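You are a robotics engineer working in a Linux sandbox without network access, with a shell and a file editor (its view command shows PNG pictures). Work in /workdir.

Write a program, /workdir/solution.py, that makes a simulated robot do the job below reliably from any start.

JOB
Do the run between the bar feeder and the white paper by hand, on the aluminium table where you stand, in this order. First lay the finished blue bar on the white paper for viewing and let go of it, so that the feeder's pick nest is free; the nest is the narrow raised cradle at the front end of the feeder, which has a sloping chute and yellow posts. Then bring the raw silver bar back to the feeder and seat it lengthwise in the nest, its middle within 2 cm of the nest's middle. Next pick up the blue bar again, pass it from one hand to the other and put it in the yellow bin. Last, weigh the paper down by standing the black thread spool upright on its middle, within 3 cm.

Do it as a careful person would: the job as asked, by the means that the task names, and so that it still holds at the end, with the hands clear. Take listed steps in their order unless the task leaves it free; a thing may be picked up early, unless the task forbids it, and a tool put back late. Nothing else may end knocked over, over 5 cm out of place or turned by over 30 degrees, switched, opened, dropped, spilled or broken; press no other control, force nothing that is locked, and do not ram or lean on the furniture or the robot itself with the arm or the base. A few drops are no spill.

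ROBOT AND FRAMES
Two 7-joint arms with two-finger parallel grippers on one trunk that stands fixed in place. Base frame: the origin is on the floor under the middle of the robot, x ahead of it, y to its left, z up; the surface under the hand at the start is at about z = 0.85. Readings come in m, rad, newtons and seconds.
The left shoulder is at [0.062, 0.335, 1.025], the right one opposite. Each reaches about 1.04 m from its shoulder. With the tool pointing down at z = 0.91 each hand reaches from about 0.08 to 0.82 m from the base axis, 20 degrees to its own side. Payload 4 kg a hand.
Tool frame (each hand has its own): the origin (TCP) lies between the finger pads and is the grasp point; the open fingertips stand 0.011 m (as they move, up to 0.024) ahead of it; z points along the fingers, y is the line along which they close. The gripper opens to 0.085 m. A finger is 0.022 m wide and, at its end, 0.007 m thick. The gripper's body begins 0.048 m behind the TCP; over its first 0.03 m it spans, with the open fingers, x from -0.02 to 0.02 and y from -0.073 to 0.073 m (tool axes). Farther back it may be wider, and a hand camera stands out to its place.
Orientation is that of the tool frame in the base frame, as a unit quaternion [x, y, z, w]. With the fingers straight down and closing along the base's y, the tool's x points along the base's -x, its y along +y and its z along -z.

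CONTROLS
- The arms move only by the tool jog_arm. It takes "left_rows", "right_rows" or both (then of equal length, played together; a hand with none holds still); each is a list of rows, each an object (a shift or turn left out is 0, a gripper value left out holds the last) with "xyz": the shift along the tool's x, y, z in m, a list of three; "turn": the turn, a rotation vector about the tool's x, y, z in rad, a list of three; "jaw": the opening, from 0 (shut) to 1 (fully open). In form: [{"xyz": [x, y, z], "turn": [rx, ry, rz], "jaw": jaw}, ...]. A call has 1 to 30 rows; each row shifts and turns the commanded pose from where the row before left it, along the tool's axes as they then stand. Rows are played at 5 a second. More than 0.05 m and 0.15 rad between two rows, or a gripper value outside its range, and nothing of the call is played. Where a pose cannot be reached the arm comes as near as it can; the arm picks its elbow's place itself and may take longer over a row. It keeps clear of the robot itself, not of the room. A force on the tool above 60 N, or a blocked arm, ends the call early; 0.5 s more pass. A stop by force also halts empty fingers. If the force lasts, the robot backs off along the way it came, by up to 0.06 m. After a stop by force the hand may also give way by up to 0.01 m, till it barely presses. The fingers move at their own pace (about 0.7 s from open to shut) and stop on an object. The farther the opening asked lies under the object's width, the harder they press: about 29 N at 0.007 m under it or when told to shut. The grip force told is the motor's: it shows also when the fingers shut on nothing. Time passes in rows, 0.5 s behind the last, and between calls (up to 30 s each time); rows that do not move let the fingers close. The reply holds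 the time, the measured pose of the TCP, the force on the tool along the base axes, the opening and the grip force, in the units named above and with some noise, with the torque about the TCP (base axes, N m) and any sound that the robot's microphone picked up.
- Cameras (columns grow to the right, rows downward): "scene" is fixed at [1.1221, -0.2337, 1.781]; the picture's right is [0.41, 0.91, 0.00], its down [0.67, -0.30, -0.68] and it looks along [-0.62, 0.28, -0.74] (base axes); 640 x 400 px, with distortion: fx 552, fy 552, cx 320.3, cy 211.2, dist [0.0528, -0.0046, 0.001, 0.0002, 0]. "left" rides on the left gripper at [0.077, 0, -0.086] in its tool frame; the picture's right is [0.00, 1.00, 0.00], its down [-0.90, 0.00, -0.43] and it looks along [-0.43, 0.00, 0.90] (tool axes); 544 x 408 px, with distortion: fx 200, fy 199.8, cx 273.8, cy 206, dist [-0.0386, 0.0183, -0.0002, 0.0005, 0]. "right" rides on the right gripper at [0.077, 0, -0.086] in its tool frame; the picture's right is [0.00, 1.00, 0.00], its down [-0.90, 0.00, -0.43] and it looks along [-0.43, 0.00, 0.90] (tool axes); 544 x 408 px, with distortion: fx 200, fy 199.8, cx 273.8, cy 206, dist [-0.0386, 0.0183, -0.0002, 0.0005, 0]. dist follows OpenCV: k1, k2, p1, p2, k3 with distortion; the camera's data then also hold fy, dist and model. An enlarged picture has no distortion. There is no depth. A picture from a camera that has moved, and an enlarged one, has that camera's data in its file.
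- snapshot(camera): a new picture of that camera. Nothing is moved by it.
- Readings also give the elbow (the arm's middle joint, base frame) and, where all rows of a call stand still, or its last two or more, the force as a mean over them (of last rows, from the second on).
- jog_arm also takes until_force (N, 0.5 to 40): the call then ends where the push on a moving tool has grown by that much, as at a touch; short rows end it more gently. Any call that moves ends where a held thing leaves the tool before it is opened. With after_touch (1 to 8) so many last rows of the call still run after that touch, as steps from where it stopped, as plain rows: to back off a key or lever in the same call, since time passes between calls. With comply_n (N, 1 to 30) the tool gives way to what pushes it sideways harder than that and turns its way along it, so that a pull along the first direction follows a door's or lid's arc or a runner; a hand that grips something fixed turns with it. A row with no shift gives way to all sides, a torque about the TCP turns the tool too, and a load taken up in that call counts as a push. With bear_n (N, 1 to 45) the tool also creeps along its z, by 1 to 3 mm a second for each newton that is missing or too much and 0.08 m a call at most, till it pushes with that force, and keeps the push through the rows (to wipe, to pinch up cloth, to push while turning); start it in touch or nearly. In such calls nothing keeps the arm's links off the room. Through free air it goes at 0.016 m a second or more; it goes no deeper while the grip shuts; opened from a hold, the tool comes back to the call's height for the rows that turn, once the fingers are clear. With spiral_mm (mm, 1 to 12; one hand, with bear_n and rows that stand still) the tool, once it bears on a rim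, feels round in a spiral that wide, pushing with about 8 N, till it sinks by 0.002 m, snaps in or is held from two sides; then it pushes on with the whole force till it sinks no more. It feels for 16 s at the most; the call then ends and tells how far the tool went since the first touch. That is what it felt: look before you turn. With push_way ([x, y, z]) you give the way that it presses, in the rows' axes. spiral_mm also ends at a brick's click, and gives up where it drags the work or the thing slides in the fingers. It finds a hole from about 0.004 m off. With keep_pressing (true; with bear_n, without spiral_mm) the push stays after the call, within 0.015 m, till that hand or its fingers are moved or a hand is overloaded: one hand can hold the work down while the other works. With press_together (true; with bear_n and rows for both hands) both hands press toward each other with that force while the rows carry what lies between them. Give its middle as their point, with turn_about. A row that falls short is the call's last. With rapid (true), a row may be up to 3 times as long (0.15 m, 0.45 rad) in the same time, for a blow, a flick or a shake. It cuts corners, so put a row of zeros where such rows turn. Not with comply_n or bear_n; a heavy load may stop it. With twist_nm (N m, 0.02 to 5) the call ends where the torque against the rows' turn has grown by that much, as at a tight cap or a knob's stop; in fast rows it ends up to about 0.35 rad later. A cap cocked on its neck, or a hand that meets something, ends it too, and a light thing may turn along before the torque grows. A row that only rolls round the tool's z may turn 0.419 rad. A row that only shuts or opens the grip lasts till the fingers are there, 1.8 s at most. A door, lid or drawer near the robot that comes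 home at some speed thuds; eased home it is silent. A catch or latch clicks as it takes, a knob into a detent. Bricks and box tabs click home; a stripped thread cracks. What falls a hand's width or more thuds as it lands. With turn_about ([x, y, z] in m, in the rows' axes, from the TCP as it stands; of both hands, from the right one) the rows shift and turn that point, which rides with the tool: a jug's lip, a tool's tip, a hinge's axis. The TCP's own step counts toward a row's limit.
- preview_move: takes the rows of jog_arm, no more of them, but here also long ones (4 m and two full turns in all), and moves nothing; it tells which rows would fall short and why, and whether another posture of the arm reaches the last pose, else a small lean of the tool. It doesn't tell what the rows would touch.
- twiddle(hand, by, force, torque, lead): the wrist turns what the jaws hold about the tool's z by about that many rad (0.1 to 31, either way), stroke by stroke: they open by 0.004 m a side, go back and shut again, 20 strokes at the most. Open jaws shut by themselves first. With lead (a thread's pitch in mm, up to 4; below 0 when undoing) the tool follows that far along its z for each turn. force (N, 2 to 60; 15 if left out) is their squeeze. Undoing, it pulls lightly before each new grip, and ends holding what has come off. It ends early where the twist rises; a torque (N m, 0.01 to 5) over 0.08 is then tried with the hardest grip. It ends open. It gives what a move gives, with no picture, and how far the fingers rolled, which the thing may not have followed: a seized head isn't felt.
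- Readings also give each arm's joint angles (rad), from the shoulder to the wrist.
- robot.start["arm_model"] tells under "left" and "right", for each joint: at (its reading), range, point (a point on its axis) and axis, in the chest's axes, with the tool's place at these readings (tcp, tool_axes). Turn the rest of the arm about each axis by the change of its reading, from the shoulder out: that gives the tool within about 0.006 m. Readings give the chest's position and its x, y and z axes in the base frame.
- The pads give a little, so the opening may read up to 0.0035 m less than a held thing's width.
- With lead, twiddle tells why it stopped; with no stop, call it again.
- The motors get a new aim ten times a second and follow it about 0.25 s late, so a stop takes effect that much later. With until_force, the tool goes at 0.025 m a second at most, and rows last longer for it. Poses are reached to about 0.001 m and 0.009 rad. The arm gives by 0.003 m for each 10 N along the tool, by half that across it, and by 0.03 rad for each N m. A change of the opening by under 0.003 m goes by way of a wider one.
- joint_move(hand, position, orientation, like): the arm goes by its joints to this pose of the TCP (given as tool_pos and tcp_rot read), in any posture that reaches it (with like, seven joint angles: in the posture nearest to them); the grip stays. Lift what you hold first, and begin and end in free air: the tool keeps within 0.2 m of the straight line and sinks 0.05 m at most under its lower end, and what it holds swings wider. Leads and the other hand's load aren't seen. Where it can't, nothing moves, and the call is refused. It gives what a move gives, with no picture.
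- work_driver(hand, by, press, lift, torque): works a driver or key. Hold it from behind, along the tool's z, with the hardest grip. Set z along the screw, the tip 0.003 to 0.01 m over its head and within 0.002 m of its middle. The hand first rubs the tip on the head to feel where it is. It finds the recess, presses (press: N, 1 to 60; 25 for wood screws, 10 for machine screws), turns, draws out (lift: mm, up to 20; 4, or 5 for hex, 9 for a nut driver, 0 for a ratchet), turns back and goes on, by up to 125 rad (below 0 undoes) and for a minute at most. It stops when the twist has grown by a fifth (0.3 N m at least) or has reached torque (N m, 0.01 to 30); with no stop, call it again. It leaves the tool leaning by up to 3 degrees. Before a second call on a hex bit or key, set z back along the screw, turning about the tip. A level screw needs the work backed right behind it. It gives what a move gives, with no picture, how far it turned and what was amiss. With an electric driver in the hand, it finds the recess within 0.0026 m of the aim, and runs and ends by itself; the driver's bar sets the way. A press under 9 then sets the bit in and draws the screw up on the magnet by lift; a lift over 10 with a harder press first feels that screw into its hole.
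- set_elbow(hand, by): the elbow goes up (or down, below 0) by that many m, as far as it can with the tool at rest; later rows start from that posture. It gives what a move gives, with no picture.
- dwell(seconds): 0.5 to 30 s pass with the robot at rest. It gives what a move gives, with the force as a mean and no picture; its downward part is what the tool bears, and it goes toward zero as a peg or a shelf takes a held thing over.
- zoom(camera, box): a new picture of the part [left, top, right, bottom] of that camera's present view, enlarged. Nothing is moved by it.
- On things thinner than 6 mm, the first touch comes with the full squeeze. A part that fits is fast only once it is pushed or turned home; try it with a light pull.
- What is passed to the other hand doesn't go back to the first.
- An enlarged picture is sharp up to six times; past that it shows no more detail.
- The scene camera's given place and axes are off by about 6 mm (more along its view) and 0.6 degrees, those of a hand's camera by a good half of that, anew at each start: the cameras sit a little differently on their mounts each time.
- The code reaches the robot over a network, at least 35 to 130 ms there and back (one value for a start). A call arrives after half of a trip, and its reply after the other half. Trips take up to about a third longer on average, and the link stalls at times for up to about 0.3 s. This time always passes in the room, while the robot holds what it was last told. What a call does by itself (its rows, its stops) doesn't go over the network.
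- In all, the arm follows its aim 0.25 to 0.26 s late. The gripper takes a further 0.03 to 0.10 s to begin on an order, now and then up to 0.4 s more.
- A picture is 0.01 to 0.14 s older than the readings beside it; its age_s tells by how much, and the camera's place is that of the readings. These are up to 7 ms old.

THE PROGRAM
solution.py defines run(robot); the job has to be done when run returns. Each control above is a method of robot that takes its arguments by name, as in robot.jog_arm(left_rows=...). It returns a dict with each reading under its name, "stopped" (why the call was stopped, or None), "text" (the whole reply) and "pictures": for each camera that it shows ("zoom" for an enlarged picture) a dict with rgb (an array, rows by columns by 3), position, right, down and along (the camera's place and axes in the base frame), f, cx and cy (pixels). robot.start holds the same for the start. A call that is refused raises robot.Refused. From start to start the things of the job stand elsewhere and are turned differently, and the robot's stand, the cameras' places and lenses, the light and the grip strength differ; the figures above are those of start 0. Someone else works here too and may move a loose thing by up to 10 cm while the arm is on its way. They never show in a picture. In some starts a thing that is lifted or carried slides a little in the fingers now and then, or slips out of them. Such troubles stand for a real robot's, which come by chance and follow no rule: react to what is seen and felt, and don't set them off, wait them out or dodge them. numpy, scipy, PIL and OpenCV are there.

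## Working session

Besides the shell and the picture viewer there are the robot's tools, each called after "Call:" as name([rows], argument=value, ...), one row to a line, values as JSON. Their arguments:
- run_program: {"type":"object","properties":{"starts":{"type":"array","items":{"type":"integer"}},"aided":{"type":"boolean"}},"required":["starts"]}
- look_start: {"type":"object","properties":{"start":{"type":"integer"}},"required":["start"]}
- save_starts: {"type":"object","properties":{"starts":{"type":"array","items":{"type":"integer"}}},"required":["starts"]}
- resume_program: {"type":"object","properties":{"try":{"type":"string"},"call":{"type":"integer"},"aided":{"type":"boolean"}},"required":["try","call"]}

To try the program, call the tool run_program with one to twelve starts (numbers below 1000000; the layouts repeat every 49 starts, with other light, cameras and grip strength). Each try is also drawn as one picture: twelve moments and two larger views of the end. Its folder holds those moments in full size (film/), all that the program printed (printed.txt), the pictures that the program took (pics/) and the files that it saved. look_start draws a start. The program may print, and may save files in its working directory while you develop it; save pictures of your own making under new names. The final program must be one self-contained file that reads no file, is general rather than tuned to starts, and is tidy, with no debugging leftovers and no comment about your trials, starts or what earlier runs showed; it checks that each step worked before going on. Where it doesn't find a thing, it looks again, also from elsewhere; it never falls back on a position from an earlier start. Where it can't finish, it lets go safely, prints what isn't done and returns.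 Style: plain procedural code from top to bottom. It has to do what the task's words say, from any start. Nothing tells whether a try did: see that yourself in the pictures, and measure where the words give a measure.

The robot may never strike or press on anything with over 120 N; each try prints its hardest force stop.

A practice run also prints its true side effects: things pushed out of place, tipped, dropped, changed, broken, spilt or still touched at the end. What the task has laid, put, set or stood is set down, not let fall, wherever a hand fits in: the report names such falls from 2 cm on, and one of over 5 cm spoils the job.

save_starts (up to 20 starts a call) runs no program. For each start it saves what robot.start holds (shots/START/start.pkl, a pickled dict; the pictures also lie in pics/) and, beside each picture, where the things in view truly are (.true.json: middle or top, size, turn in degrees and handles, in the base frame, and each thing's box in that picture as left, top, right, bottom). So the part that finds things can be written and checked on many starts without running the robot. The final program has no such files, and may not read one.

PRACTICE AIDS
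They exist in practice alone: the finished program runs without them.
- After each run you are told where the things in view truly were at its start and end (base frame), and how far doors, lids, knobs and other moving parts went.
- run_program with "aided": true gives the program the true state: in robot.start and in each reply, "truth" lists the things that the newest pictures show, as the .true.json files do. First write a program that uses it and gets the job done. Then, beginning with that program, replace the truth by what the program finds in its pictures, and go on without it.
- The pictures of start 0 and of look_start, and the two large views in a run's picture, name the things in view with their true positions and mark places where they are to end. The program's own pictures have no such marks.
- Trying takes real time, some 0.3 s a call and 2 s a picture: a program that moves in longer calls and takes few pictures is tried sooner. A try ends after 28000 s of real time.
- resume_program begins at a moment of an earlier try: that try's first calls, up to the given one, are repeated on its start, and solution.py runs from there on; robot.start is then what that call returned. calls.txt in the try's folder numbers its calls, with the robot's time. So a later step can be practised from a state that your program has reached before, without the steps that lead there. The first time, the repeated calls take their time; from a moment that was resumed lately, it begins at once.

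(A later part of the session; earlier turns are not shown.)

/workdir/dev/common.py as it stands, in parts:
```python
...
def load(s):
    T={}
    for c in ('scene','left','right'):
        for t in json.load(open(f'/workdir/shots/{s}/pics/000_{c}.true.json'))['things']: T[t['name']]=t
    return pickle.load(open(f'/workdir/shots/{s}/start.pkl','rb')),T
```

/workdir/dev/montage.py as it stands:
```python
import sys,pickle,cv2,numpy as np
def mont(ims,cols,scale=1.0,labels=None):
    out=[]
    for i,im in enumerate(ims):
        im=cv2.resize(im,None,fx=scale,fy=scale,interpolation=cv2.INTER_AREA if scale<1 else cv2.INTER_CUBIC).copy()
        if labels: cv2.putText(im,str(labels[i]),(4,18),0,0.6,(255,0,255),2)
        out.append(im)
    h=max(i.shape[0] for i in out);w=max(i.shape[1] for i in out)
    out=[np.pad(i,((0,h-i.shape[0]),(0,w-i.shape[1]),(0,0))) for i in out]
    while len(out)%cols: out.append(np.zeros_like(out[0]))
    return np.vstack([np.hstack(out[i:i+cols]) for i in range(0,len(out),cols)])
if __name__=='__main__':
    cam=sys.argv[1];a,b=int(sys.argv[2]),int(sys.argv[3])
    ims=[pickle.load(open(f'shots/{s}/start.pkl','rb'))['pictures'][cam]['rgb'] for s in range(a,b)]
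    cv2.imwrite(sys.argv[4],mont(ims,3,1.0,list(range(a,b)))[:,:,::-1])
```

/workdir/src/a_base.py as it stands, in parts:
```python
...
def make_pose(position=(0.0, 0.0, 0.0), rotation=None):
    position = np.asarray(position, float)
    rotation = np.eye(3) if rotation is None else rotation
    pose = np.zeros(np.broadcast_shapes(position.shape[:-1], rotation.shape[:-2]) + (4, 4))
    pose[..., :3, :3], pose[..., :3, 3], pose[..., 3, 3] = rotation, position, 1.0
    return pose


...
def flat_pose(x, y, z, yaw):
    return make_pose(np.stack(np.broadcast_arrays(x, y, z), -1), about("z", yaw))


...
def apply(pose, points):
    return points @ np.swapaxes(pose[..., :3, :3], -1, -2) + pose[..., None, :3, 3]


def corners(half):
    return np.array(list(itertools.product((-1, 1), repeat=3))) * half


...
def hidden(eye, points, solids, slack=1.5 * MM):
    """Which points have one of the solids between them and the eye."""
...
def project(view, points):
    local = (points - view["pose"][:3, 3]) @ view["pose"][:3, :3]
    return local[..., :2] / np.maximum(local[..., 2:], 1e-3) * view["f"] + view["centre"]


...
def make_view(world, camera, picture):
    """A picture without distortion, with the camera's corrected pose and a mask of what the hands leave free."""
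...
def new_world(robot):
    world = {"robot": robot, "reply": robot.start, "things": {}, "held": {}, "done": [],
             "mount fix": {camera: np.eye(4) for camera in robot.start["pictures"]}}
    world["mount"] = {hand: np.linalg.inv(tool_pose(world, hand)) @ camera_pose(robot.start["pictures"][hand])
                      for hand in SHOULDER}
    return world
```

View /workdir/dev/v.png

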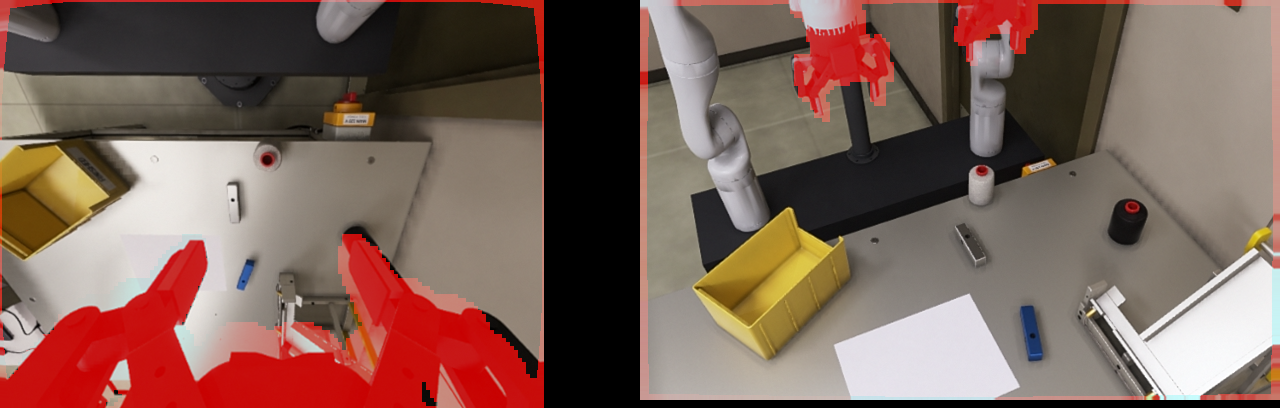

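Call:
run_program(starts=[4,10,13,15,16,18,19,24,2,3,12,17], aided=true)

```text
start 4: the program ran to its end; ended at 48 s after 31 calls; force stops 0; side effects: none; picture: runs/006_start4/film.png
truly, at the start (base frame, m): finished anodised bar middle [0.793, 0.236, 0.935], turned 13.0 degrees; sheet of paper middle [0.668, -0.098, 0.85]; raw aluminium bar middle [0.473, 0.003, 0.862], turned -90.0 degrees; bar feeder middle [0.968, 0.332, 0.981], turned -90.0 degrees; done bin top [0.432, -0.513, 0.854], turned 19.0 degrees; thread spool middle [0.47, 0.425, 0.895], turned 49.0 degrees; part-used thread spool middle [0.341, 0.18, 0.895], turned -90.0 degrees
truly, at the end (base frame, m): finished anodised bar middle [0.793, 0.236, 0.935], turned 13.0 degrees; sheet of paper middle [0.668, -0.098, 0.85]; raw aluminium bar middle [0.473, 0.003, 0.862], turned -90.0 degrees; bar feeder middle [0.968, 0.332, 0.981], turned -90.0 degrees; done bin top [0.432, -0.513, 0.854], turned 19.0 degrees; thread spool middle [0.47, 0.425, 0.895], turned 49.0 degrees; yellow parts bin middle [0.432, -0.513, 0.912], turned 19.0 degrees; part-used thread spool middle [0.341, 0.18, 0.895], turned -90.0 degrees
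truly, parts that move: feeder ram slides from 0 (shut) to 124 (open) mm: 0 at the start, 0 to 0 on the way, 0 at the end
bin [ 0.16 -0.19  0.48  1.64  0.14  1.23 -0.12] [-0.0146, -0.3475, 1.4367] [ 0.4 -1.  -0.7]
feeder [ 0.11  0.7   0.05  0.8  -0.05  1.19  0.03] [0.3308, 0.3072, 1.3437] [-1.9 -0.2  2.5]
feeder [ 0.54  0.85  0.3   0.75  0.35  1.3  -0.2 ] [0.3343, 0.1727, 1.3022] [1.5 0.7 0.4]
blue [ 0.52  0.85  0.27  0.62  0.31  1.4  -0.16] [0.3369, 0.1772, 1.2979] [-0.2 -0.1 -0.4]
blue [ 0.04  0.65 -0.01  0.88 -0.14  1.16  0.09] [0.3147, 0.3246, 1.3596] [-0.7  0.3  1.8]
blue [ 0.39  0.32  0.26  1.95  0.   -0.1  -0.01] [0.1829, 0.2853, 1.4235] [-0.2 -1.5 -1.5]
raw [ 0.82  0.19  0.18  1.84 -0.08  0.68  0.09] [0.1193, 0.2752, 1.4374] [ 1.7 -0.4  0.8]
raw [ 1.55  0.31  0.85  2.29  0.39 -0.02 -0.45] [0.0683, 0.1974, 1.4253] [-0.8  0.6 -1.7]
spool [ 1.28 -0.31  0.98  2.04  0.71  1.01 -0.78] [0.0344, 0.4509, 1.4278] [ 0.7  0.4 -1.2]
paper [ 3.02 -0.76  1.91  1.13  0.74  1.1  -0.34] [0.3417, 0.3525, 1.3329] [-0.6 -0.8  0.2]
real 113 s cpu 2 s

start 10: the program ran to its end; ended at 45 s after 31 calls; force stops 0; side effects: none; picture: runs/006_start10/film.png
truly, at the start (base frame, m): finished anodised bar middle [0.955, 0.134, 0.862], turned -95.0 degrees; sheet of paper middle [0.818, -0.148, 0.85]; raw aluminium bar middle [0.64, 0.04, 0.862], turned -90.0 degrees; bar feeder middle [1.118, 0.282, 0.981], turned -90.0 degrees; done bin top [0.581, -0.222, 0.854], turned 83.0 degrees; thread spool middle [0.738, 0.339, 0.895], turned 126.0 degrees; part-used thread spool middle [0.488, 0.13, 0.895], turned -90.0 degrees; yellow parts bin middle [0.581, -0.222, 0.912], turned 83.0 degrees
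truly, at the end (base frame, m): finished anodised bar middle [0.955, 0.134, 0.862], turned -95.0 degrees; sheet of paper middle [0.818, -0.148, 0.85]; raw aluminium bar middle [0.64, 0.04, 0.862], turned -90.0 degrees; bar feeder middle [1.118, 0.282, 0.981], turned -90.0 degrees; done bin top [0.581, -0.222, 0.854], turned 83.0 degrees; thread spool middle [0.738, 0.339, 0.895], turned 126.0 degrees; yellow parts bin middle [0.581, -0.222, 0.912], turned 83.0 degrees; part-used thread spool middle [0.488, 0.13, 0.895], turned -90.0 degrees
truly, parts that move: feeder ram slides from 0 (shut) to 124 (open) mm: 0 at the start, 0 to 0 on the way, 0 at the end
bin [ 0.24  0.12  0.05  1.37 -0.02  1.2   0.03] [0.1094, -0.3238, 1.4416] [-0.3  0.  -1.4]
feeder [ 0.14  0.87  0.02  0.66 -0.04  0.9   0.03] [0.3791, 0.2894, 1.2959] [ 1.1 -1.5  1.5]
feeder [ 0.53  0.94  0.36  0.73  0.32  0.9  -0.2 ] [0.3581, 0.163, 1.2702] [-1.1 -0.3 -0.9]
blue [ 0.56  1.05  0.33  0.62  0.29  0.91 -0.21] [0.3738, 0.1451, 1.2344] [-0.2  0.1 -1. ]
blue [ 0.14  1.01 -0.06  0.53 -0.08  0.96  0.05] [0.4124, 0.2869, 1.2466] [1.6 0.9 1.9]
blue [ 0.4   0.77  0.22  1.4   0.03  0.03 -0.06] [0.3298, 0.2207, 1.3257] [-0.5 -0.6  0.5]
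raw [ 0.47  0.45  0.01  1.46 -0.01  0.78  0.02] [0.2272, 0.2545, 1.4028] [ 0.1  1.1 -0.6]
raw [ 0.82  0.46  0.34  1.95  0.21  0.06 -0.25] [0.1941, 0.1971, 1.4022] [ 1.3 -1.7  0.4]
spool [ 0.24  0.5   0.23  1.23  0.06  0.98 -0.06] [0.2617, 0.2854, 1.3936] [-0.6  2.4 -1.8]
paper [ 0.42  0.89 -0.07  0.5  -0.16  1.14  0.09] [0.3596, 0.202, 1.2909] [-1.9 -1.9 -2.8]
real 81 s cpu 2 s

start 13: the program ran to its end; ended at 49 s after 31 calls; force stops 0; side effects: none; picture: runs/006_start13/film.png
truly, at the start (base frame, m): finished anodised bar middle [0.765, 0.169, 0.884], turned 0.0 degrees; sheet of paper middle [0.668, -0.098, 0.85]; raw aluminium bar middle [0.393, 0.015, 0.862], turned -90.0 degrees; bar feeder middle [0.968, 0.332, 0.981], turned -90.0 degrees; done bin top [0.421, -0.529, 0.854], turned 110.0 degrees; thread spool middle [0.487, 0.461, 0.895], turned 27.0 degrees; part-used thread spool middle [0.391, 0.18, 0.895], turned -90.0 degrees
truly, at the end (base frame, m): finished anodised bar middle [0.765, 0.169, 0.884], turned 0.0 degrees; sheet of paper middle [0.668, -0.098, 0.85]; raw aluminium bar middle [0.393, 0.015, 0.862], turned -90.0 degrees; bar feeder middle [0.968, 0.332, 0.981], turned -90.0 degrees; done bin top [0.421, -0.529, 0.854], turned 110.0 degrees; thread spool middle [0.487, 0.461, 0.895], turned 27.0 degrees; yellow parts bin middle [0.421, -0.529, 0.912], turned 110.0 degrees; part-used thread spool middle [0.391, 0.18, 0.895], turned -90.0 degrees
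truly, parts that move: feeder ram slides from 0 (shut) to 124 (open) mm: 0 at the start, 0 to 0 on the way, 0 at the end
bin [ 0.14 -0.2   0.49  1.65  0.16  1.22 -0.15] [-0.0181, -0.3479, 1.4366] [ 2.   0.4 -1.2]
feeder [ 0.12  0.71  0.07  0.8  -0.06  1.18  0.03] [0.3325, 0.3025, 1.3418] [-0.9 -3.  -1.4]
feeder [ 0.55  0.85  0.32  0.74  0.33  1.31 -0.19] [0.333, 0.168, 1.3011] [0.6 0.3 2.6]
blue [ 0.63  0.86  0.27  0.75  0.31  1.3  -0.21] [0.3247, 0.1468, 1.2961] [-0.3  0.2 -1.3]
blue [ 0.12  0.61 -0.03  1.13 -0.13  0.95  0.11] [0.299, 0.3036, 1.3695] [0.5 2.5 0. ]
blue [ 0.65  0.39  0.42  2.05 -0.03 -0.24 -0.  ] [0.1981, 0.2347, 1.4128] [-0.2 -1.3  0.8]
raw [ 1.2   0.02  0.48  2.04 -0.05  0.63  0.07] [0.069, 0.3218, 1.4462] [ 0.5  1.4 -2.6]
raw [ 1.06 -0.03  0.29  2.41  0.46  0.06 -0.41] [0.0592, 0.341, 1.4457] [ 31.  -24.   87.3]
spool [ 0.66 -0.11  0.66  1.99  0.44  0.84 -0.48] [0.0345, 0.3593, 1.4432] [-0.6 -0.3 -0.5]
paper [ 0.65  0.54  0.38  1.11 -0.53  1.05  0.36] [0.2376, 0.2039, 1.3848] [-0.2  0.3  1.5]
real 83 s cpu 2 s

start 15: the program ran to its end; ended at 53 s after 31 calls; force stops 0; side effects: none; picture: runs/006_start15/film.png
truly, at the start (base frame, m): finished anodised bar middle [0.72, 0.288, 0.862], turned -168.0 degrees; sheet of paper middle [0.568, 0.102, 0.85]; raw aluminium bar middle [0.372, 0.193, 0.862], turned -90.0 degrees; bar feeder middle [0.868, 0.532, 0.981], turned -90.0 degrees; done bin top [0.311, -0.137, 0.854], turned 112.0 degrees; thread spool middle [0.393, 0.586, 0.895], turned -46.0 degrees; part-used thread spool middle [0.263, 0.38, 0.895], turned -90.0 degrees; yellow parts bin middle [0.311, -0.137, 0.912], turned 112.0 degrees
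truly, at the end (base frame, m): finished anodised bar middle [0.72, 0.288, 0.862], turned -168.0 degrees; sheet of paper middle [0.568, 0.102, 0.85]; raw aluminium bar middle [0.372, 0.193, 0.862], turned -90.0 degrees; bar feeder middle [0.868, 0.532, 0.981], turned -90.0 degrees; done bin top [0.311, -0.137, 0.854], turned 112.0 degrees; thread spool middle [0.393, 0.586, 0.895], turned -46.0 degrees; yellow parts bin middle [0.311, -0.137, 0.912], turned 112.0 degrees; desk computer middle [0.673, -0.575, 1.074], turned -90.0 degrees; part-used thread spool middle [0.263, 0.38, 0.895], turned -90.0 degrees; power lead middle [0.486, -0.551, 0.836]; computer plug middle [0.28, -0.55, 0.838], turned -90.0 degrees
truly, parts that move: feeder ram slides from 0 (shut) to 124 (open) mm: 0 at the start, 0 to 0 on the way, 0 at the end
bin [ 0.83 -0.39  0.09  1.78  0.07  1.32 -0.07] [-0.0462, -0.4535, 1.4132] [-2.2 -1.6  1.1]
feeder [-0.23  0.46 -0.05  1.24  0.02  1.   -0.  ] [0.2395, 0.3782, 1.4022] [ 0.6 -0.1  0.9]
feeder [ 0.36  0.47  0.2   1.5   0.67  0.91 -0.58] [0.2406, 0.2674, 1.3998] [-0.1 -0.6 -0.5]
blue [ 0.48  0.63  0.09  1.28  0.58  1.03 -0.5 ] [0.2856, 0.2182, 1.3639] [ 0.2  0.6 -0.7]
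blue [-0.18  0.5  -0.25  1.4   0.    0.8   0.04] [0.2573, 0.3714, 1.3957] [-0.8 -0.1 -0.7]
blue [ 0.17  0.32  0.09  2.29 -0.03 -0.45  0.03] [0.1932, 0.313, 1.4217] [ 0.3 -0.   0.5]
raw [ 0.94 -0.31  0.39  2.27  0.24  0.73 -0.26] [-0.0088, 0.4355, 1.4295] [-0.1  0.5  1.5]
raw [ 0.78 -0.38  0.23  2.52  0.42  0.38 -0.43] [-0.0469, 0.4461, 1.4191] [ 43.  -16.3 102.7]
spool [ 0.31 -0.25  0.58  2.12  0.57  0.84 -0.64] [-0.0356, 0.3664, 1.4352] [-1.2  1.3 -0.3]
paper [ 0.64  0.13  0.57  1.68 -0.49  0.95  0.5 ] [0.1112, 0.3026, 1.4424] [-0.2 -0.9  0.2]
real 87 s cpu 2 s

start 16: the program ran to its end; ended at 49 s after 31 calls; force stops 0; side effects: none; picture: runs/006_start16/film.png
truly, at the start (base frame, m): finished anodised bar middle [0.784, 0.306, 0.904], turned 178.0 degrees; sheet of paper middle [0.668, -0.098, 0.85]; raw aluminium bar middle [0.366, 0.065, 0.862], turned -90.0 degrees; bar feeder middle [0.968, 0.332, 0.981], turned -90.0 degrees; done bin top [0.703, -0.416, 0.854], turned -14.0 degrees; thread spool middle [0.442, 0.334, 0.895], turned 122.0 degrees; part-used thread spool middle [0.375, 0.18, 0.895], turned -90.0 degrees
truly, at the end (base frame, m): finished anodised bar middle [0.784, 0.306, 0.904], turned 178.0 degrees; sheet of paper middle [0.668, -0.098, 0.85]; raw aluminium bar middle [0.366, 0.065, 0.862], turned -90.0 degrees; bar feeder middle [0.968, 0.332, 0.981], turned -90.0 degrees; done bin top [0.703, -0.416, 0.854], turned -14.0 degrees; thread spool middle [0.442, 0.334, 0.895], turned 122.0 degrees; part-used thread spool middle [0.375, 0.18, 0.895], turned -90.0 degrees; yellow parts bin middle [0.703, -0.416, 0.912], turned -14.0 degrees
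truly, parts that move: feeder ram slides from 0 (shut) to 124 (open) mm: 0 at the start, 0 to 0 on the way, 0 at the end
bin [-0.08  0.42  0.12  0.96 -0.08  1.32  0.05] [0.2317, -0.3502, 1.4123] [-1.5 -0.4 -1.1]
feeder [ 0.11  0.72  0.04  0.78 -0.04  1.2   0.03] [0.3361, 0.3055, 1.3406] [ 0.4 -1.5  0. ]
feeder [ 0.55  0.84  0.3   0.76  0.36  1.29 -0.21] [0.3293, 0.171, 1.3061] [-0.5 -0.7 -0.1]
blue [ 0.5   0.75  0.31  0.95  0.35  1.16 -0.26] [0.3144, 0.1973, 1.3303] [ 0.2  0.3 -0.1]
blue [-0.05  0.63 -0.    1.02 -0.15  1.05  0.11] [0.3081, 0.347, 1.367] [1.3 0.6 0.2]
blue [-0.01  0.34 -0.06  2.04 -0.14 -0.23  0.17] [0.1987, 0.3356, 1.4212] [-1.4 -0.  -0.5]
raw [ 1.02 -0.1   0.28  2.14  0.06  0.66 -0.04] [0.0427, 0.3708, 1.4437] [ 0.8 -1.4  0.6]
raw [ 0.7  -0.16 -0.04  2.53  0.41  0.05 -0.36] [0.0113, 0.3774, 1.4401] [ 32.2 -22.9  88.2]
spool [ 0.56 -0.19  0.22  2.05  0.4   0.92 -0.48] [-0.0026, 0.3762, 1.4366] [ 0.6  0.4 -0.7]
paper [ 0.49  0.52  0.08  1.11 -0.33  1.    0.25] [0.2455, 0.2361, 1.3921] [ 0.6 -0.2 -0.1]
real 82 s cpu 2 s

start 18: the program ran to its end; ended at 47 s after 31 calls; force stops 0; side effects: none; picture: runs/006_start18/film.png
truly, at the start (base frame, m): finished anodised bar middle [0.761, 0.237, 0.926], turned -90.0 degrees; sheet of paper middle [0.668, -0.098, 0.85]; raw aluminium bar middle [0.486, 0.031, 0.862], turned -90.0 degrees; bar feeder middle [0.968, 0.332, 0.981], turned -90.0 degrees; done bin top [0.63, -0.44, 0.854], turned 67.0 degrees; thread spool middle [0.656, 0.22, 0.895], turned -84.0 degrees; part-used thread spool middle [0.392, 0.18, 0.895], turned -90.0 degrees
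truly, at the end (base frame, m): finished anodised bar middle [0.761, 0.237, 0.926], turned -90.0 degrees; sheet of paper middle [0.668, -0.098, 0.85]; raw aluminium bar middle [0.486, 0.031, 0.862], turned -90.0 degrees; bar feeder middle [0.968, 0.332, 0.981], turned -90.0 degrees; done bin top [0.63, -0.44, 0.854], turned 67.0 degrees; thread spool middle [0.656, 0.22, 0.895], turned -84.0 degrees; yellow parts bin middle [0.63, -0.44, 0.912], turned 67.0 degrees; part-used thread spool middle [0.392, 0.18, 0.895], turned -90.0 degrees
truly, parts that move: feeder ram slides from 0 (shut) to 124 (open) mm: 0 at the start, 0 to 0 on the way, 0 at the end; main switch turns from 0 (shut) to 90 (open) degrees: 90 at the start, 90 to 90 on the way, 90 at the end
bin [ 0.07  0.25  0.38  1.22 -0.15  1.25  0.11] [0.1649, -0.3303, 1.4333] [-0.4 -0.1 -1.2]
feeder [ 0.05  0.72 -0.11  0.78  0.09  1.2  -0.04] [0.3382, 0.3178, 1.3421] [ 0.  -0.5 -0.4]
feeder [ 0.49  0.84  0.14  0.74  0.48  1.33 -0.25] [0.3393, 0.1874, 1.3057] [-0.3  0.3  0.5]
blue [ 0.51  0.75  0.12  0.83  0.46  1.32 -0.26] [0.3133, 0.1935, 1.3354] [ 0.3  1.2 -0.5]
blue [-0.03  0.57 -0.15  1.07 -0.04  1.05  0.05] [0.2855, 0.3403, 1.3817] [-0.2 -0.5  0.2]
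blue [ 0.5   0.27  0.39  2.06  0.14 -0.15 -0.15] [0.1631, 0.2807, 1.4289] [-0.3 -0.3 -0.4]
raw [ 0.75  0.18  0.17  1.86 -0.06  0.67  0.08] [0.1171, 0.2825, 1.4396] [-0.5 -1.7 -0.2]
raw [ 1.51  0.3   0.88  2.32  0.36 -0.05 -0.42] [0.0752, 0.2023, 1.4263] [-1.3  0.8 -0.8]
spool [ 0.65  0.39  0.5   1.4  -0.04  0.98  0.02] [0.1923, 0.2359, 1.4124] [2.3 2.3 2.1]
paper [ 0.56  0.53  0.21  1.12 -0.41  1.    0.3 ] [0.2429, 0.2229, 1.3895] [-0.1 -1.9 -1.5]
real 106 s cpu 1 s

start 19: the program ran to its end; ended at 47 s after 31 calls; force stops 0; side effects: none; picture: runs/006_start19/film.png
truly, at the start (base frame, m): finished anodised bar middle [0.832, 0.277, 0.934], turned -96.0 degrees; sheet of paper middle [0.668, -0.048, 0.85]; raw aluminium bar middle [0.548, 0.175, 0.862], turned -90.0 degrees; bar feeder middle [0.968, 0.382, 0.981], turned -90.0 degrees; done bin top [0.625, -0.431, 0.854], turned 34.0 degrees; thread spool middle [0.598, 0.415, 0.895], turned -77.0 degrees; part-used thread spool middle [0.372, 0.23, 0.895], turned -90.0 degrees
truly, at the end (base frame, m): finished anodised bar middle [0.832, 0.277, 0.934], turned -96.0 degrees; sheet of paper middle [0.668, -0.048, 0.85]; raw aluminium bar middle [0.548, 0.175, 0.862], turned -90.0 degrees; bar feeder middle [0.968, 0.382, 0.981], turned -90.0 degrees; done bin top [0.625, -0.431, 0.854], turned 34.0 degrees; thread spool middle [0.598, 0.415, 0.895], turned -77.0 degrees; yellow parts bin middle [0.625, -0.431, 0.912], turned 34.0 degrees; part-used thread spool middle [0.372, 0.23, 0.895], turned -90.0 degrees
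truly, parts that move: feeder ram slides from 0 (shut) to 124 (open) mm: 0 at the start, 0 to 0 on the way, 0 at the end
bin [ 0.02  0.23  0.28  1.24 -0.1   1.24  0.09] [0.157, -0.3324, 1.4331] [ 0.2 -1.   2.1]
feeder [ 0.3   0.75  0.75  0.84 -0.61  1.25  0.28] [0.3394, 0.2503, 1.3254] [ 1.3  2.8 -1.6]
feeder [ 0.74  0.9   0.99  0.88 -0.23  1.2   0.04] [0.3108, 0.1119, 1.2823] [-0.7 -3.1  2.5]
blue [ 0.68  0.9   0.95  0.77 -0.26  1.2   0.06] [0.3214, 0.1289, 1.286] [ 0.5 -0.1 -1.4]
blue [ 0.19  0.81  0.66  0.66 -0.69  1.35  0.26] [0.3637, 0.2795, 1.3128] [0.5 1.6 1.5]
blue [ 0.01  0.39 -0.12  1.84 -0.87 -0.11  0.91] [0.218, 0.3343, 1.4147] [-1.1 -0.  -2.4]
raw [ 1.03  0.19  0.86  1.9  -0.3   0.7   0.3 ] [0.1104, 0.2598, 1.434] [ 0.7 -1.2  1.7]
raw [ 0.13  0.22 -0.22  2.53 -0.13 -0.51  0.18] [0.1507, 0.3251, 1.4355] [27.9 -7.5 64.5]
spool [ 0.52  0.19  0.6   1.71  0.09  0.82 -0.1 ] [0.1346, 0.2949, 1.4374] [-0.5 -0.5  0.8]
paper [ 0.53  0.48  0.26  1.2  -0.44  1.    0.33] [0.231, 0.2358, 1.4006] [ 2.4  0.1 -2.4]
real 110 s cpu 1 s

start 24: the program ran to its end; ended at 46 s after 31 calls; force stops 0; side effects: none; picture: runs/006_start24/film.png
truly, at the start (base frame, m): finished anodised bar middle [0.892, 0.26, 0.862], turned -167.0 degrees; sheet of paper middle [0.818, 0.052, 0.85]; raw aluminium bar middle [0.587, 0.15, 0.862], turned -90.0 degrees; bar feeder middle [1.118, 0.482, 0.981], turned -90.0 degrees; done bin top [0.588, -0.386, 0.854], turned -88.0 degrees; thread spool middle [0.81, 0.511, 0.895], turned -149.0 degrees
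truly, at the end (base frame, m): finished anodised bar middle [0.892, 0.26, 0.862], turned -167.0 degrees; sheet of paper middle [0.818, 0.052, 0.85]; raw aluminium bar middle [0.587, 0.15, 0.862], turned -90.0 degrees; bar feeder middle [1.118, 0.482, 0.981], turned -90.0 degrees; done bin top [0.588, -0.386, 0.854], turned -88.0 degrees; thread spool middle [0.81, 0.511, 0.895], turned -149.0 degrees; yellow parts bin middle [0.588, -0.386, 0.912], turned -88.0 degrees; part-used thread spool middle [0.57, 0.362, 0.895], turned -90.0 degrees
truly, parts that move: feeder ram slides from 0 (shut) to 124 (open) mm: 0 at the start, 0 to 0 on the way, 0 at the end; main switch turns from 0 (shut) to 90 (open) degrees: 90 at the start, 90 to 90 on the way, 90 at the end
bin [ 0.26  0.12  0.44  1.37 -0.09  1.22  0.08] [0.1125, -0.3224, 1.4436] [-1.2  0.4  1.3]
feeder [-0.02  0.84  0.21  0.71 -0.21  0.89  0.09] [0.374, 0.3416, 1.3029] [-0.7 -0.2  5. ]
feeder [ 0.33  1.01  0.51  0.58  0.13  1.04 -0.1 ] [0.4017, 0.2212, 1.2446] [-0.7 -0.3 -2.7]
blue [ 0.47  1.06  0.46  0.48  0.12  1.23 -0.12] [0.3913, 0.1706, 1.2307] [1.7 0.7 2.1]
blue [ 0.05  1.    0.14  0.43 -0.25  1.27  0.09] [0.4139, 0.3189, 1.2483] [-0.8  0.4 -3. ]
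blue [ 0.09  0.61 -0.03  1.73 -0.32 -0.18  0.36] [0.2983, 0.312, 1.37] [-1.1  0.8 -0.3]
raw [ 0.62  0.26  0.38  1.75 -0.18  0.7   0.17] [0.1576, 0.2699, 1.431] [ 2.9 -0.6  0.1]
raw [ 0.7   0.29  0.35  2.26 -0.16 -0.11  0.13] [0.1569, 0.2564, 1.4289] [-0.7  0.5  0.1]
spool [ 0.06  0.74  0.48  0.86 -0.2   1.12  0.08] [0.345, 0.3165, 1.3341] [-1.3 -0.8  1.2]
paper [ 0.24  0.82  0.2   0.55 -0.42  1.31  0.18] [0.3608, 0.2639, 1.311] [ 2.5 -0.2  1.5]
real 105 s cpu 1 s

start 2: the program ran to its end; ended at 53 s after 31 calls; force stops 0; side effects: none; picture: runs/006_start2/film.png
truly, at the start (base frame, m): finished anodised bar middle [0.793, -0.026, 0.863], turned -3.0 degrees; sheet of paper middle [0.668, -0.099, 0.85]; raw aluminium bar middle [0.354, -0.009, 0.862], turned -90.0 degrees; bar feeder middle [0.968, 0.332, 0.981], turned -90.0 degrees; done bin top [0.617, -0.46, 0.854], turned -119.0 degrees; thread spool middle [0.666, 0.363, 0.895], turned 37.0 degrees; part-used thread spool middle [0.42, 0.206, 0.895], turned -90.0 degrees
truly, at the end (base frame, m): finished anodised bar middle [0.793, -0.026, 0.863], turned -3.0 degrees; sheet of paper middle [0.668, -0.099, 0.85]; raw aluminium bar middle [0.354, -0.009, 0.862], turned -90.0 degrees; bar feeder middle [0.968, 0.332, 0.981], turned -90.0 degrees; done bin top [0.617, -0.46, 0.854], turned -119.0 degrees; thread spool middle [0.666, 0.363, 0.895], turned 37.0 degrees; part-used thread spool middle [0.42, 0.206, 0.895], turned -90.0 degrees; yellow parts bin middle [0.617, -0.46, 0.912], turned -119.0 degrees
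truly, parts that move: feeder ram slides from 0 (shut) to 124 (open) mm: 0 at the start, 0 to 0 on the way, 0 at the end
bin [-0.07  0.22  0.22  1.25 -0.08  1.24  0.06] [0.1509, -0.3449, 1.4363] [-2.  -0.1  0.2]
feeder [ 0.11  0.71  0.04  0.79 -0.04  1.19  0.03] [0.3337, 0.3061, 1.3426] [ 0.5 -0.7  1.1]
feeder [ 0.54  0.84  0.29  0.76  0.35  1.29 -0.21] [0.331, 0.1724, 1.3061] [-0.1 -0.2  0.9]
blue [ 0.78  0.94  0.19  0.7   0.36  1.13 -0.23] [0.3044, 0.0969, 1.2733] [ 0.2 -0.1 -0.7]
blue [ 0.35  0.86 -0.12  0.75 -0.01  1.05  0.04] [0.3616, 0.2303, 1.3006] [-0.1  0.4 -0.2]
blue [ 0.98  0.64  0.58  1.72  0.25 -0.05 -0.34] [0.2069, 0.122, 1.3609] [-0.6  0.   0.6]
raw [0.92 0.01 0.06 2.05 0.   0.64 0.  ] [0.0669, 0.3295, 1.4447] [-0.2 -1.9 -1.4]
raw [-0.13  0.03 -1.04  2.53 -0.41 -0.22  0.47] [0.0677, 0.3406, 1.447] [ 23.5 -23.5  75. ]
spool [-2.36 -0.58 -1.88  1.45 -0.62  1.03  0.47] [0.2192, 0.1546, 1.3726] [ 0.7 -1.4  0.4]
paper [-2.31 -0.64 -2.26  1.09 -0.91  1.21  0.58] [0.2184, 0.1326, 1.3593] [ 1.3  0.7 -0.6]
real 123 s cpu 1 s

start 3: the program ran to its end; ended at 48 s after 31 calls; force stops 0; side effects: work bar was dragged, not carried; picture: runs/006_start3/film.png
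truly, at the start (base frame, m): finished anodised bar middle [0.859, 0.141, 0.862], turned 77.0 degrees; sheet of paper middle [0.818, -0.148, 0.85]; raw aluminium bar middle [0.619, 0.085, 0.862], turned -90.0 degrees; bar feeder middle [1.118, 0.282, 0.981], turned -90.0 degrees; done bin top [0.862, -0.489, 0.854], turned 168.0 degrees; thread spool middle [0.589, 0.397, 0.895], turned 10.0 degrees; part-used thread spool middle [0.57, 0.162, 0.895], turned -90.0 degrees
truly, at the end (base frame, m): finished anodised bar middle [0.859, 0.141, 0.862], turned 77.0 degrees; sheet of paper middle [0.818, -0.148, 0.85]; raw aluminium bar middle [0.567, 0.095, 0.862], turned -91.0 degrees; bar feeder middle [1.118, 0.282, 0.981], turned -90.0 degrees; done bin top [0.862, -0.489, 0.854], turned 168.0 degrees; thread spool middle [0.589, 0.397, 0.895], turned 10.0 degrees; part-used thread spool middle [0.569, 0.163, 0.895], turned -90.0 degrees
truly, parts that move: feeder ram slides from 0 (shut) to 124 (open) mm: 0 at the start, 0 to 0 on the way, 0 at the end; main switch turns from 0 (shut) to 90 (open) degrees: 90 at the start, 90 to 90 on the way, 90 at the end
bin [-0.13  0.65  0.2   0.67 -0.17  1.2   0.08] [0.3111, -0.3708, 1.3621] [ 2.6 -0.7  6.4]
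feeder [ 0.08  0.88 -0.14  0.66  0.13  0.91 -0.04] [0.3844, 0.3068, 1.2904] [ 0.1  5.5 -1.4]
feeder [ 0.48  0.92  0.2   0.74  0.49  0.91 -0.26] [0.3594, 0.1789, 1.2793] [-2.4 -2.   0.9]
blue [ 0.56  0.96  0.15  0.66  0.43  1.15 -0.25] [0.3569, 0.1497, 1.2642] [0.2 0.2 0.5]
blue [ 0.12  0.93 -0.18  0.6   0.03  1.16  0.02] [0.3918, 0.2965, 1.2773] [ 1.6 -0.1 -0.6]
blue [ 0.56  0.6   0.37  1.76  0.17 -0.15 -0.23] [0.2681, 0.2054, 1.3717] [-0.1  1.2  0.6]
raw [ 0.35  0.38 -0.09  1.57  0.05  0.76 -0.03] [0.2046, 0.2823, 1.4164] [-0.5 -0.8  1.6]
raw [ 0.82  0.39  0.4   2.09  0.34 -0.04 -0.38] [0.1771, 0.2116, 1.4121] [ 1.4 -1.6  0.8]
spool [ 0.29  0.16  0.27  1.72  0.21  0.85 -0.22] [0.1285, 0.3158, 1.4415] [-1.3 -1.4  0. ]
paper [ 0.4   0.88 -0.09  0.51 -0.16  1.13  0.1 ] [0.3632, 0.2098, 1.2921] [ 0.3  4.3 -2.3]
real 110 s cpu 1 s

start 12: the program ran to its end; ended at 49 s after 31 calls; force stops 0; side effects: none; picture: runs/006_start12/film.png
truly, at the start (base frame, m): finished anodised bar middle [0.777, 0.294, 0.935], turned -175.0 degrees; sheet of paper middle [0.668, -0.048, 0.85]; raw aluminium bar middle [0.381, 0.1, 0.862], turned -90.0 degrees; bar feeder middle [0.968, 0.382, 0.981], turned -90.0 degrees; done bin top [0.482, -0.387, 0.854], turned -5.0 degrees; thread spool middle [0.419, 0.551, 0.895], turned -27.0 degrees; part-used thread spool middle [0.342, 0.23, 0.895], turned -90.0 degrees
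truly, at the end (base frame, m): finished anodised bar middle [0.777, 0.294, 0.935], turned -175.0 degrees; sheet of paper middle [0.668, -0.048, 0.85]; raw aluminium bar middle [0.381, 0.1, 0.862], turned -90.0 degrees; bar feeder middle [0.968, 0.382, 0.981], turned -90.0 degrees; done bin top [0.482, -0.387, 0.854], turned -5.0 degrees; thread spool middle [0.419, 0.551, 0.895], turned -27.0 degrees; yellow parts bin middle [0.482, -0.387, 0.912], turned -5.0 degrees; part-used thread spool middle [0.342, 0.23, 0.895], turned -90.0 degrees
truly, parts that move: feeder ram slides from 0 (shut) to 124 (open) mm: 0 at the start, 0 to 0 on the way, 0 at the end
bin [ 0.36 -0.16  0.4   1.63  0.1   1.21 -0.09] [0.0003, -0.3574, 1.4449] [-0.1  0.5 -1.1]
feeder [ 0.    0.7  -0.06  0.82  0.04  1.17 -0.02] [0.3286, 0.3349, 1.3446] [-0.2 -0.9 -1.6]
feeder [ 0.46  0.78  0.19  0.87  0.46  1.22 -0.27] [0.3301, 0.2035, 1.3212] [0.6 0.3 0.7]
blue [ 0.46  0.73  0.18  0.88  0.44  1.25 -0.26] [0.3157, 0.2099, 1.3377] [-0.2  1.  -1.1]
blue [-0.07  0.61 -0.09  0.96 -0.07  1.13  0.06] [0.3015, 0.3533, 1.3712] [ 0.3 -0.6  0.7]
blue [ 0.19  0.26  0.15  2.01  0.01 -0.12 -0.01] [0.1674, 0.3143, 1.4285] [-0.8  0.2  1.1]
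raw [ 0.7  -0.13  0.08  2.17 -0.01  0.65  0.03] [0.0246, 0.3685, 1.4428] [-1.1 -0.8  0.2]
raw [ 0.58 -0.19 -0.06  2.53  0.13  0.09 -0.09] [-0.0047, 0.3797, 1.4397] [ 33.9 -21.4  91. ]
spool [ 0.01 -0.17  0.27  2.08  0.42  0.79 -0.48] [-0.011, 0.3364, 1.4414] [ 2.5  1.1 -0. ]
paper [ 0.32  0.47 -0.09  1.2  -0.23  0.96  0.2 ] [0.2418, 0.272, 1.3997] [-0.3  0.7 -0.1]
real 113 s cpu 2 s

start 17: the program ran to its end; ended at 49 s after 31 calls; force stops 0; side effects: none; picture: runs/006_start17/film.png
truly, at the start (base frame, m): finished anodised bar middle [0.811, 0.237, 0.926], turned -90.0 degrees; sheet of paper middle [0.718, -0.098, 0.85]; raw aluminium bar middle [0.554, 0.195, 0.862], turned -90.0 degrees; bar feeder middle [1.018, 0.332, 0.981], turned -90.0 degrees; done bin top [0.477, -0.317, 0.854], turned 26.0 degrees; thread spool middle [0.522, 0.485, 0.895], turned 157.0 degrees; part-used thread spool middle [0.445, 0.18, 0.895], turned -90.0 degrees; yellow parts bin middle [0.477, -0.317, 0.912], turned 26.0 degrees
truly, at the end (base frame, m): finished anodised bar middle [0.811, 0.237, 0.926], turned -90.0 degrees; sheet of paper middle [0.718, -0.098, 0.85]; raw aluminium bar middle [0.554, 0.195, 0.862], turned -90.0 degrees; bar feeder middle [1.018, 0.332, 0.981], turned -90.0 degrees; done bin top [0.477, -0.317, 0.854], turned 26.0 degrees; thread spool middle [0.522, 0.485, 0.895], turned 157.0 degrees; yellow parts bin middle [0.477, -0.317, 0.912], turned 26.0 degrees; part-used thread spool middle [0.445, 0.18, 0.895], turned -90.0 degrees
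truly, parts that move: feeder ram slides from 0 (shut) to 124 (open) mm: 0 at the start, 0 to 0 on the way, 0 at the end; main switch turns from 0 (shut) to 90 (open) degrees: 90 at the start, 90 to 90 on the way, 90 at the end
bin [ 0.34 -0.16  0.26  1.63  0.06  1.22 -0.04] [-0.0028, -0.357, 1.4381] [-0.9 -0.4  0.5]
feeder [ 0.11  0.75  0.06  0.76 -0.06  1.1   0.04] [0.3474, 0.3051, 1.3317] [-0.6  0.7 -0.1]
feeder [ 0.52  0.89  0.33  0.69  0.32  1.22 -0.18] [0.3467, 0.1712, 1.2869] [1.6 0.2 0.3]
blue [ 0.5   0.92  0.3   0.51  0.28  1.43 -0.12] [0.3564, 0.1736, 1.2776] [-0.9 -1.3  0. ]
blue [ 0.04  0.71  0.01  0.81 -0.15  1.18  0.09] [0.3365, 0.3197, 1.3452] [-0.4  1.4  1. ]
blue [ 0.34  0.36  0.22  1.9  -0.03 -0.09  0.03] [0.2038, 0.2847, 1.418] [ 0.4 -0.4 -1. ]
raw [ 0.39  0.15  0.16  1.88 -0.06  0.66  0.07] [0.1219, 0.3098, 1.4431] [-0.1 -0.9  0.1]
raw [-0.02  0.23 -0.33  2.53 -0.16 -0.52  0.22] [0.1523, 0.3347, 1.4342] [27.5 -7.4 64.2]
spool [-0.22  0.03 -0.09  1.89  0.3   0.78 -0.32] [0.0683, 0.3382, 1.4438] [-0.8  1.1 -1.1]
paper [ 0.27  0.69 -0.37  0.86  0.05  1.08  0.03] [0.3149, 0.2669, 1.3521] [ 0.4 -1.9  1.6]
real 111 s cpu 1 s
```

```bash
cd /workdir; cat > dev/data.py <<'E'
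import pickle,cv2,numpy as np,types,sys,glob,importlib.util
sys.path.insert(0,'/workdir/dev')
from montage import mont
def module(*parts):
    src=''.join(open(f'/workdir/src/{p}').read() for p in parts)
    open('/tmp/mod_cat.py','w').write(src)
    m=types.ModuleType('m');exec(compile(src,'/tmp/mod_cat.py','exec'),m.__dict__);return m
def read_log(path):
    L=pickle.load(open(path+'/log.pkl','rb'))
    for n,kw,r,t in L:
        for c,p in r['pictures'].items(): p['rgb']=cv2.imdecode(p['rgb'],1)
    return L
def views(S,path,fix=None):
    L=read_log(path); w=S.new_world(types.SimpleNamespace(start=L[0][2])); out=[];T={}
    if fix: fix(w)
    for n,kw,r,t in L:
        if 'left_tool_pos' in r: w['reply']=r
        for x in r.get('truth',[]): T[x['name']]=x
        for c,p in r['pictures'].items():
            cam=kw.get('camera',c); v=S.make_view(w,cam,p); v['tag']=t or 'start'; v['truth']=dict(T); v['reply']=w['reply']; out.append(v)
    for v in out:
        for k,x in T.items(): v['truth'].setdefault(k,x)
    return w,out
def true_pose(S,T,name):
    key={'blue bar':'finished anodised bar','raw bar':'raw aluminium bar','black spool':'thread spool','white spool':'part-used thread spool','bin':'done bin','feeder':'bar feeder','paper':'sheet of paper'}[name]
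    t=T.get(key)
    if t is None: return None
    c=np.array(t.get('centre',t.get('top')),float)
    if name=='feeder': return S.make_pose(c+[-0.207,-0.095,-0.055])
    if name=='paper':
        k=np.array(t['corners']);d=k[0]-k[3];return S.flat_pose(*c,np.arctan2(d[1],d[0]))
    if name=='bin': return S.flat_pose(c[0],c[1],0.85,np.radians(t['yaw']-90))
    if 'spool' in name: return S.make_pose(c)
    return S.flat_pose(*c,np.radians(t['yaw']+90))
def draw_solids(S,im,v,solids,col=(0,255,0)):
    import itertools
    for pose,half,r in solids:
        if half.max()>0.4: continue
        C=S.apply(pose,S.corners(half+[r,r,0]))
        for i,j in itertools.combinations(range(8),2):
            if bin(i^j).count('1')==1:
                P=np.linspace(C[i],C[j],40);vis=~S.hidden(v['pose'][:3,3],P,solids)&(((P-v['pose'][:3,3])@v['pose'][:3,2])>0.02)
                uv=S.project(v,P)
                for a in range(39):
                    if vis[a] and vis[a+1] and np.abs(uv[a:a+2]).max()<3000: cv2.line(im,tuple((uv[a]*16).astype(int)),tuple((uv[a+1]*16).astype(int)),col,1,cv2.LINE_AA,4)
    return im
def save(im,name='v'): cv2.imwrite(f'/workdir/dev/{name}.png',im[:,:,::-1])
E
cd dev; python3 - <<'E'
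from data import *
S=module('a_base.py')
ims=[];lab=[]
for s in (4,10,13,16,18,19):
    w,V=views(S,f'/workdir/runs/006_start{s}')
    b=[v for v in V if v['tag']=='blue']
    ims+=[v['rgb'] for v in b];lab+=[s]*3
save(mont(ims,6,0.6,lab))
w,V=views(S,f'/workdir/runs/006_start3')
print([(v['tag'],v['truth']['raw aluminium bar']['centre'],v['reply']['left_tool_pos']) for v in V][-6:])
save(mont([v['rgb'] for v in V if v['tag'] in('survey','bin','raw','spool','paper')],3,0.8),'v2')
E
```

```text
[('blue', [0.619, 0.085, 0.862], [0.8289, 0.1645, 1.0185]), ('blue', [0.619, 0.085, 0.862], [0.7504, 0.1512, 0.9825]), ('raw', [0.619, 0.085, 0.862], [0.5888, 0.0977, 1.0223]), ('raw', [0.567, 0.095, 0.862], [0.5667, 0.0974, 0.9393]), ('spool', [0.567, 0.095, 0.862], [0.5553, 0.3655, 1.0712]), ('paper', [0.567, 0.095, 0.862], [0.7716, -0.0629, 1.1018])]
```

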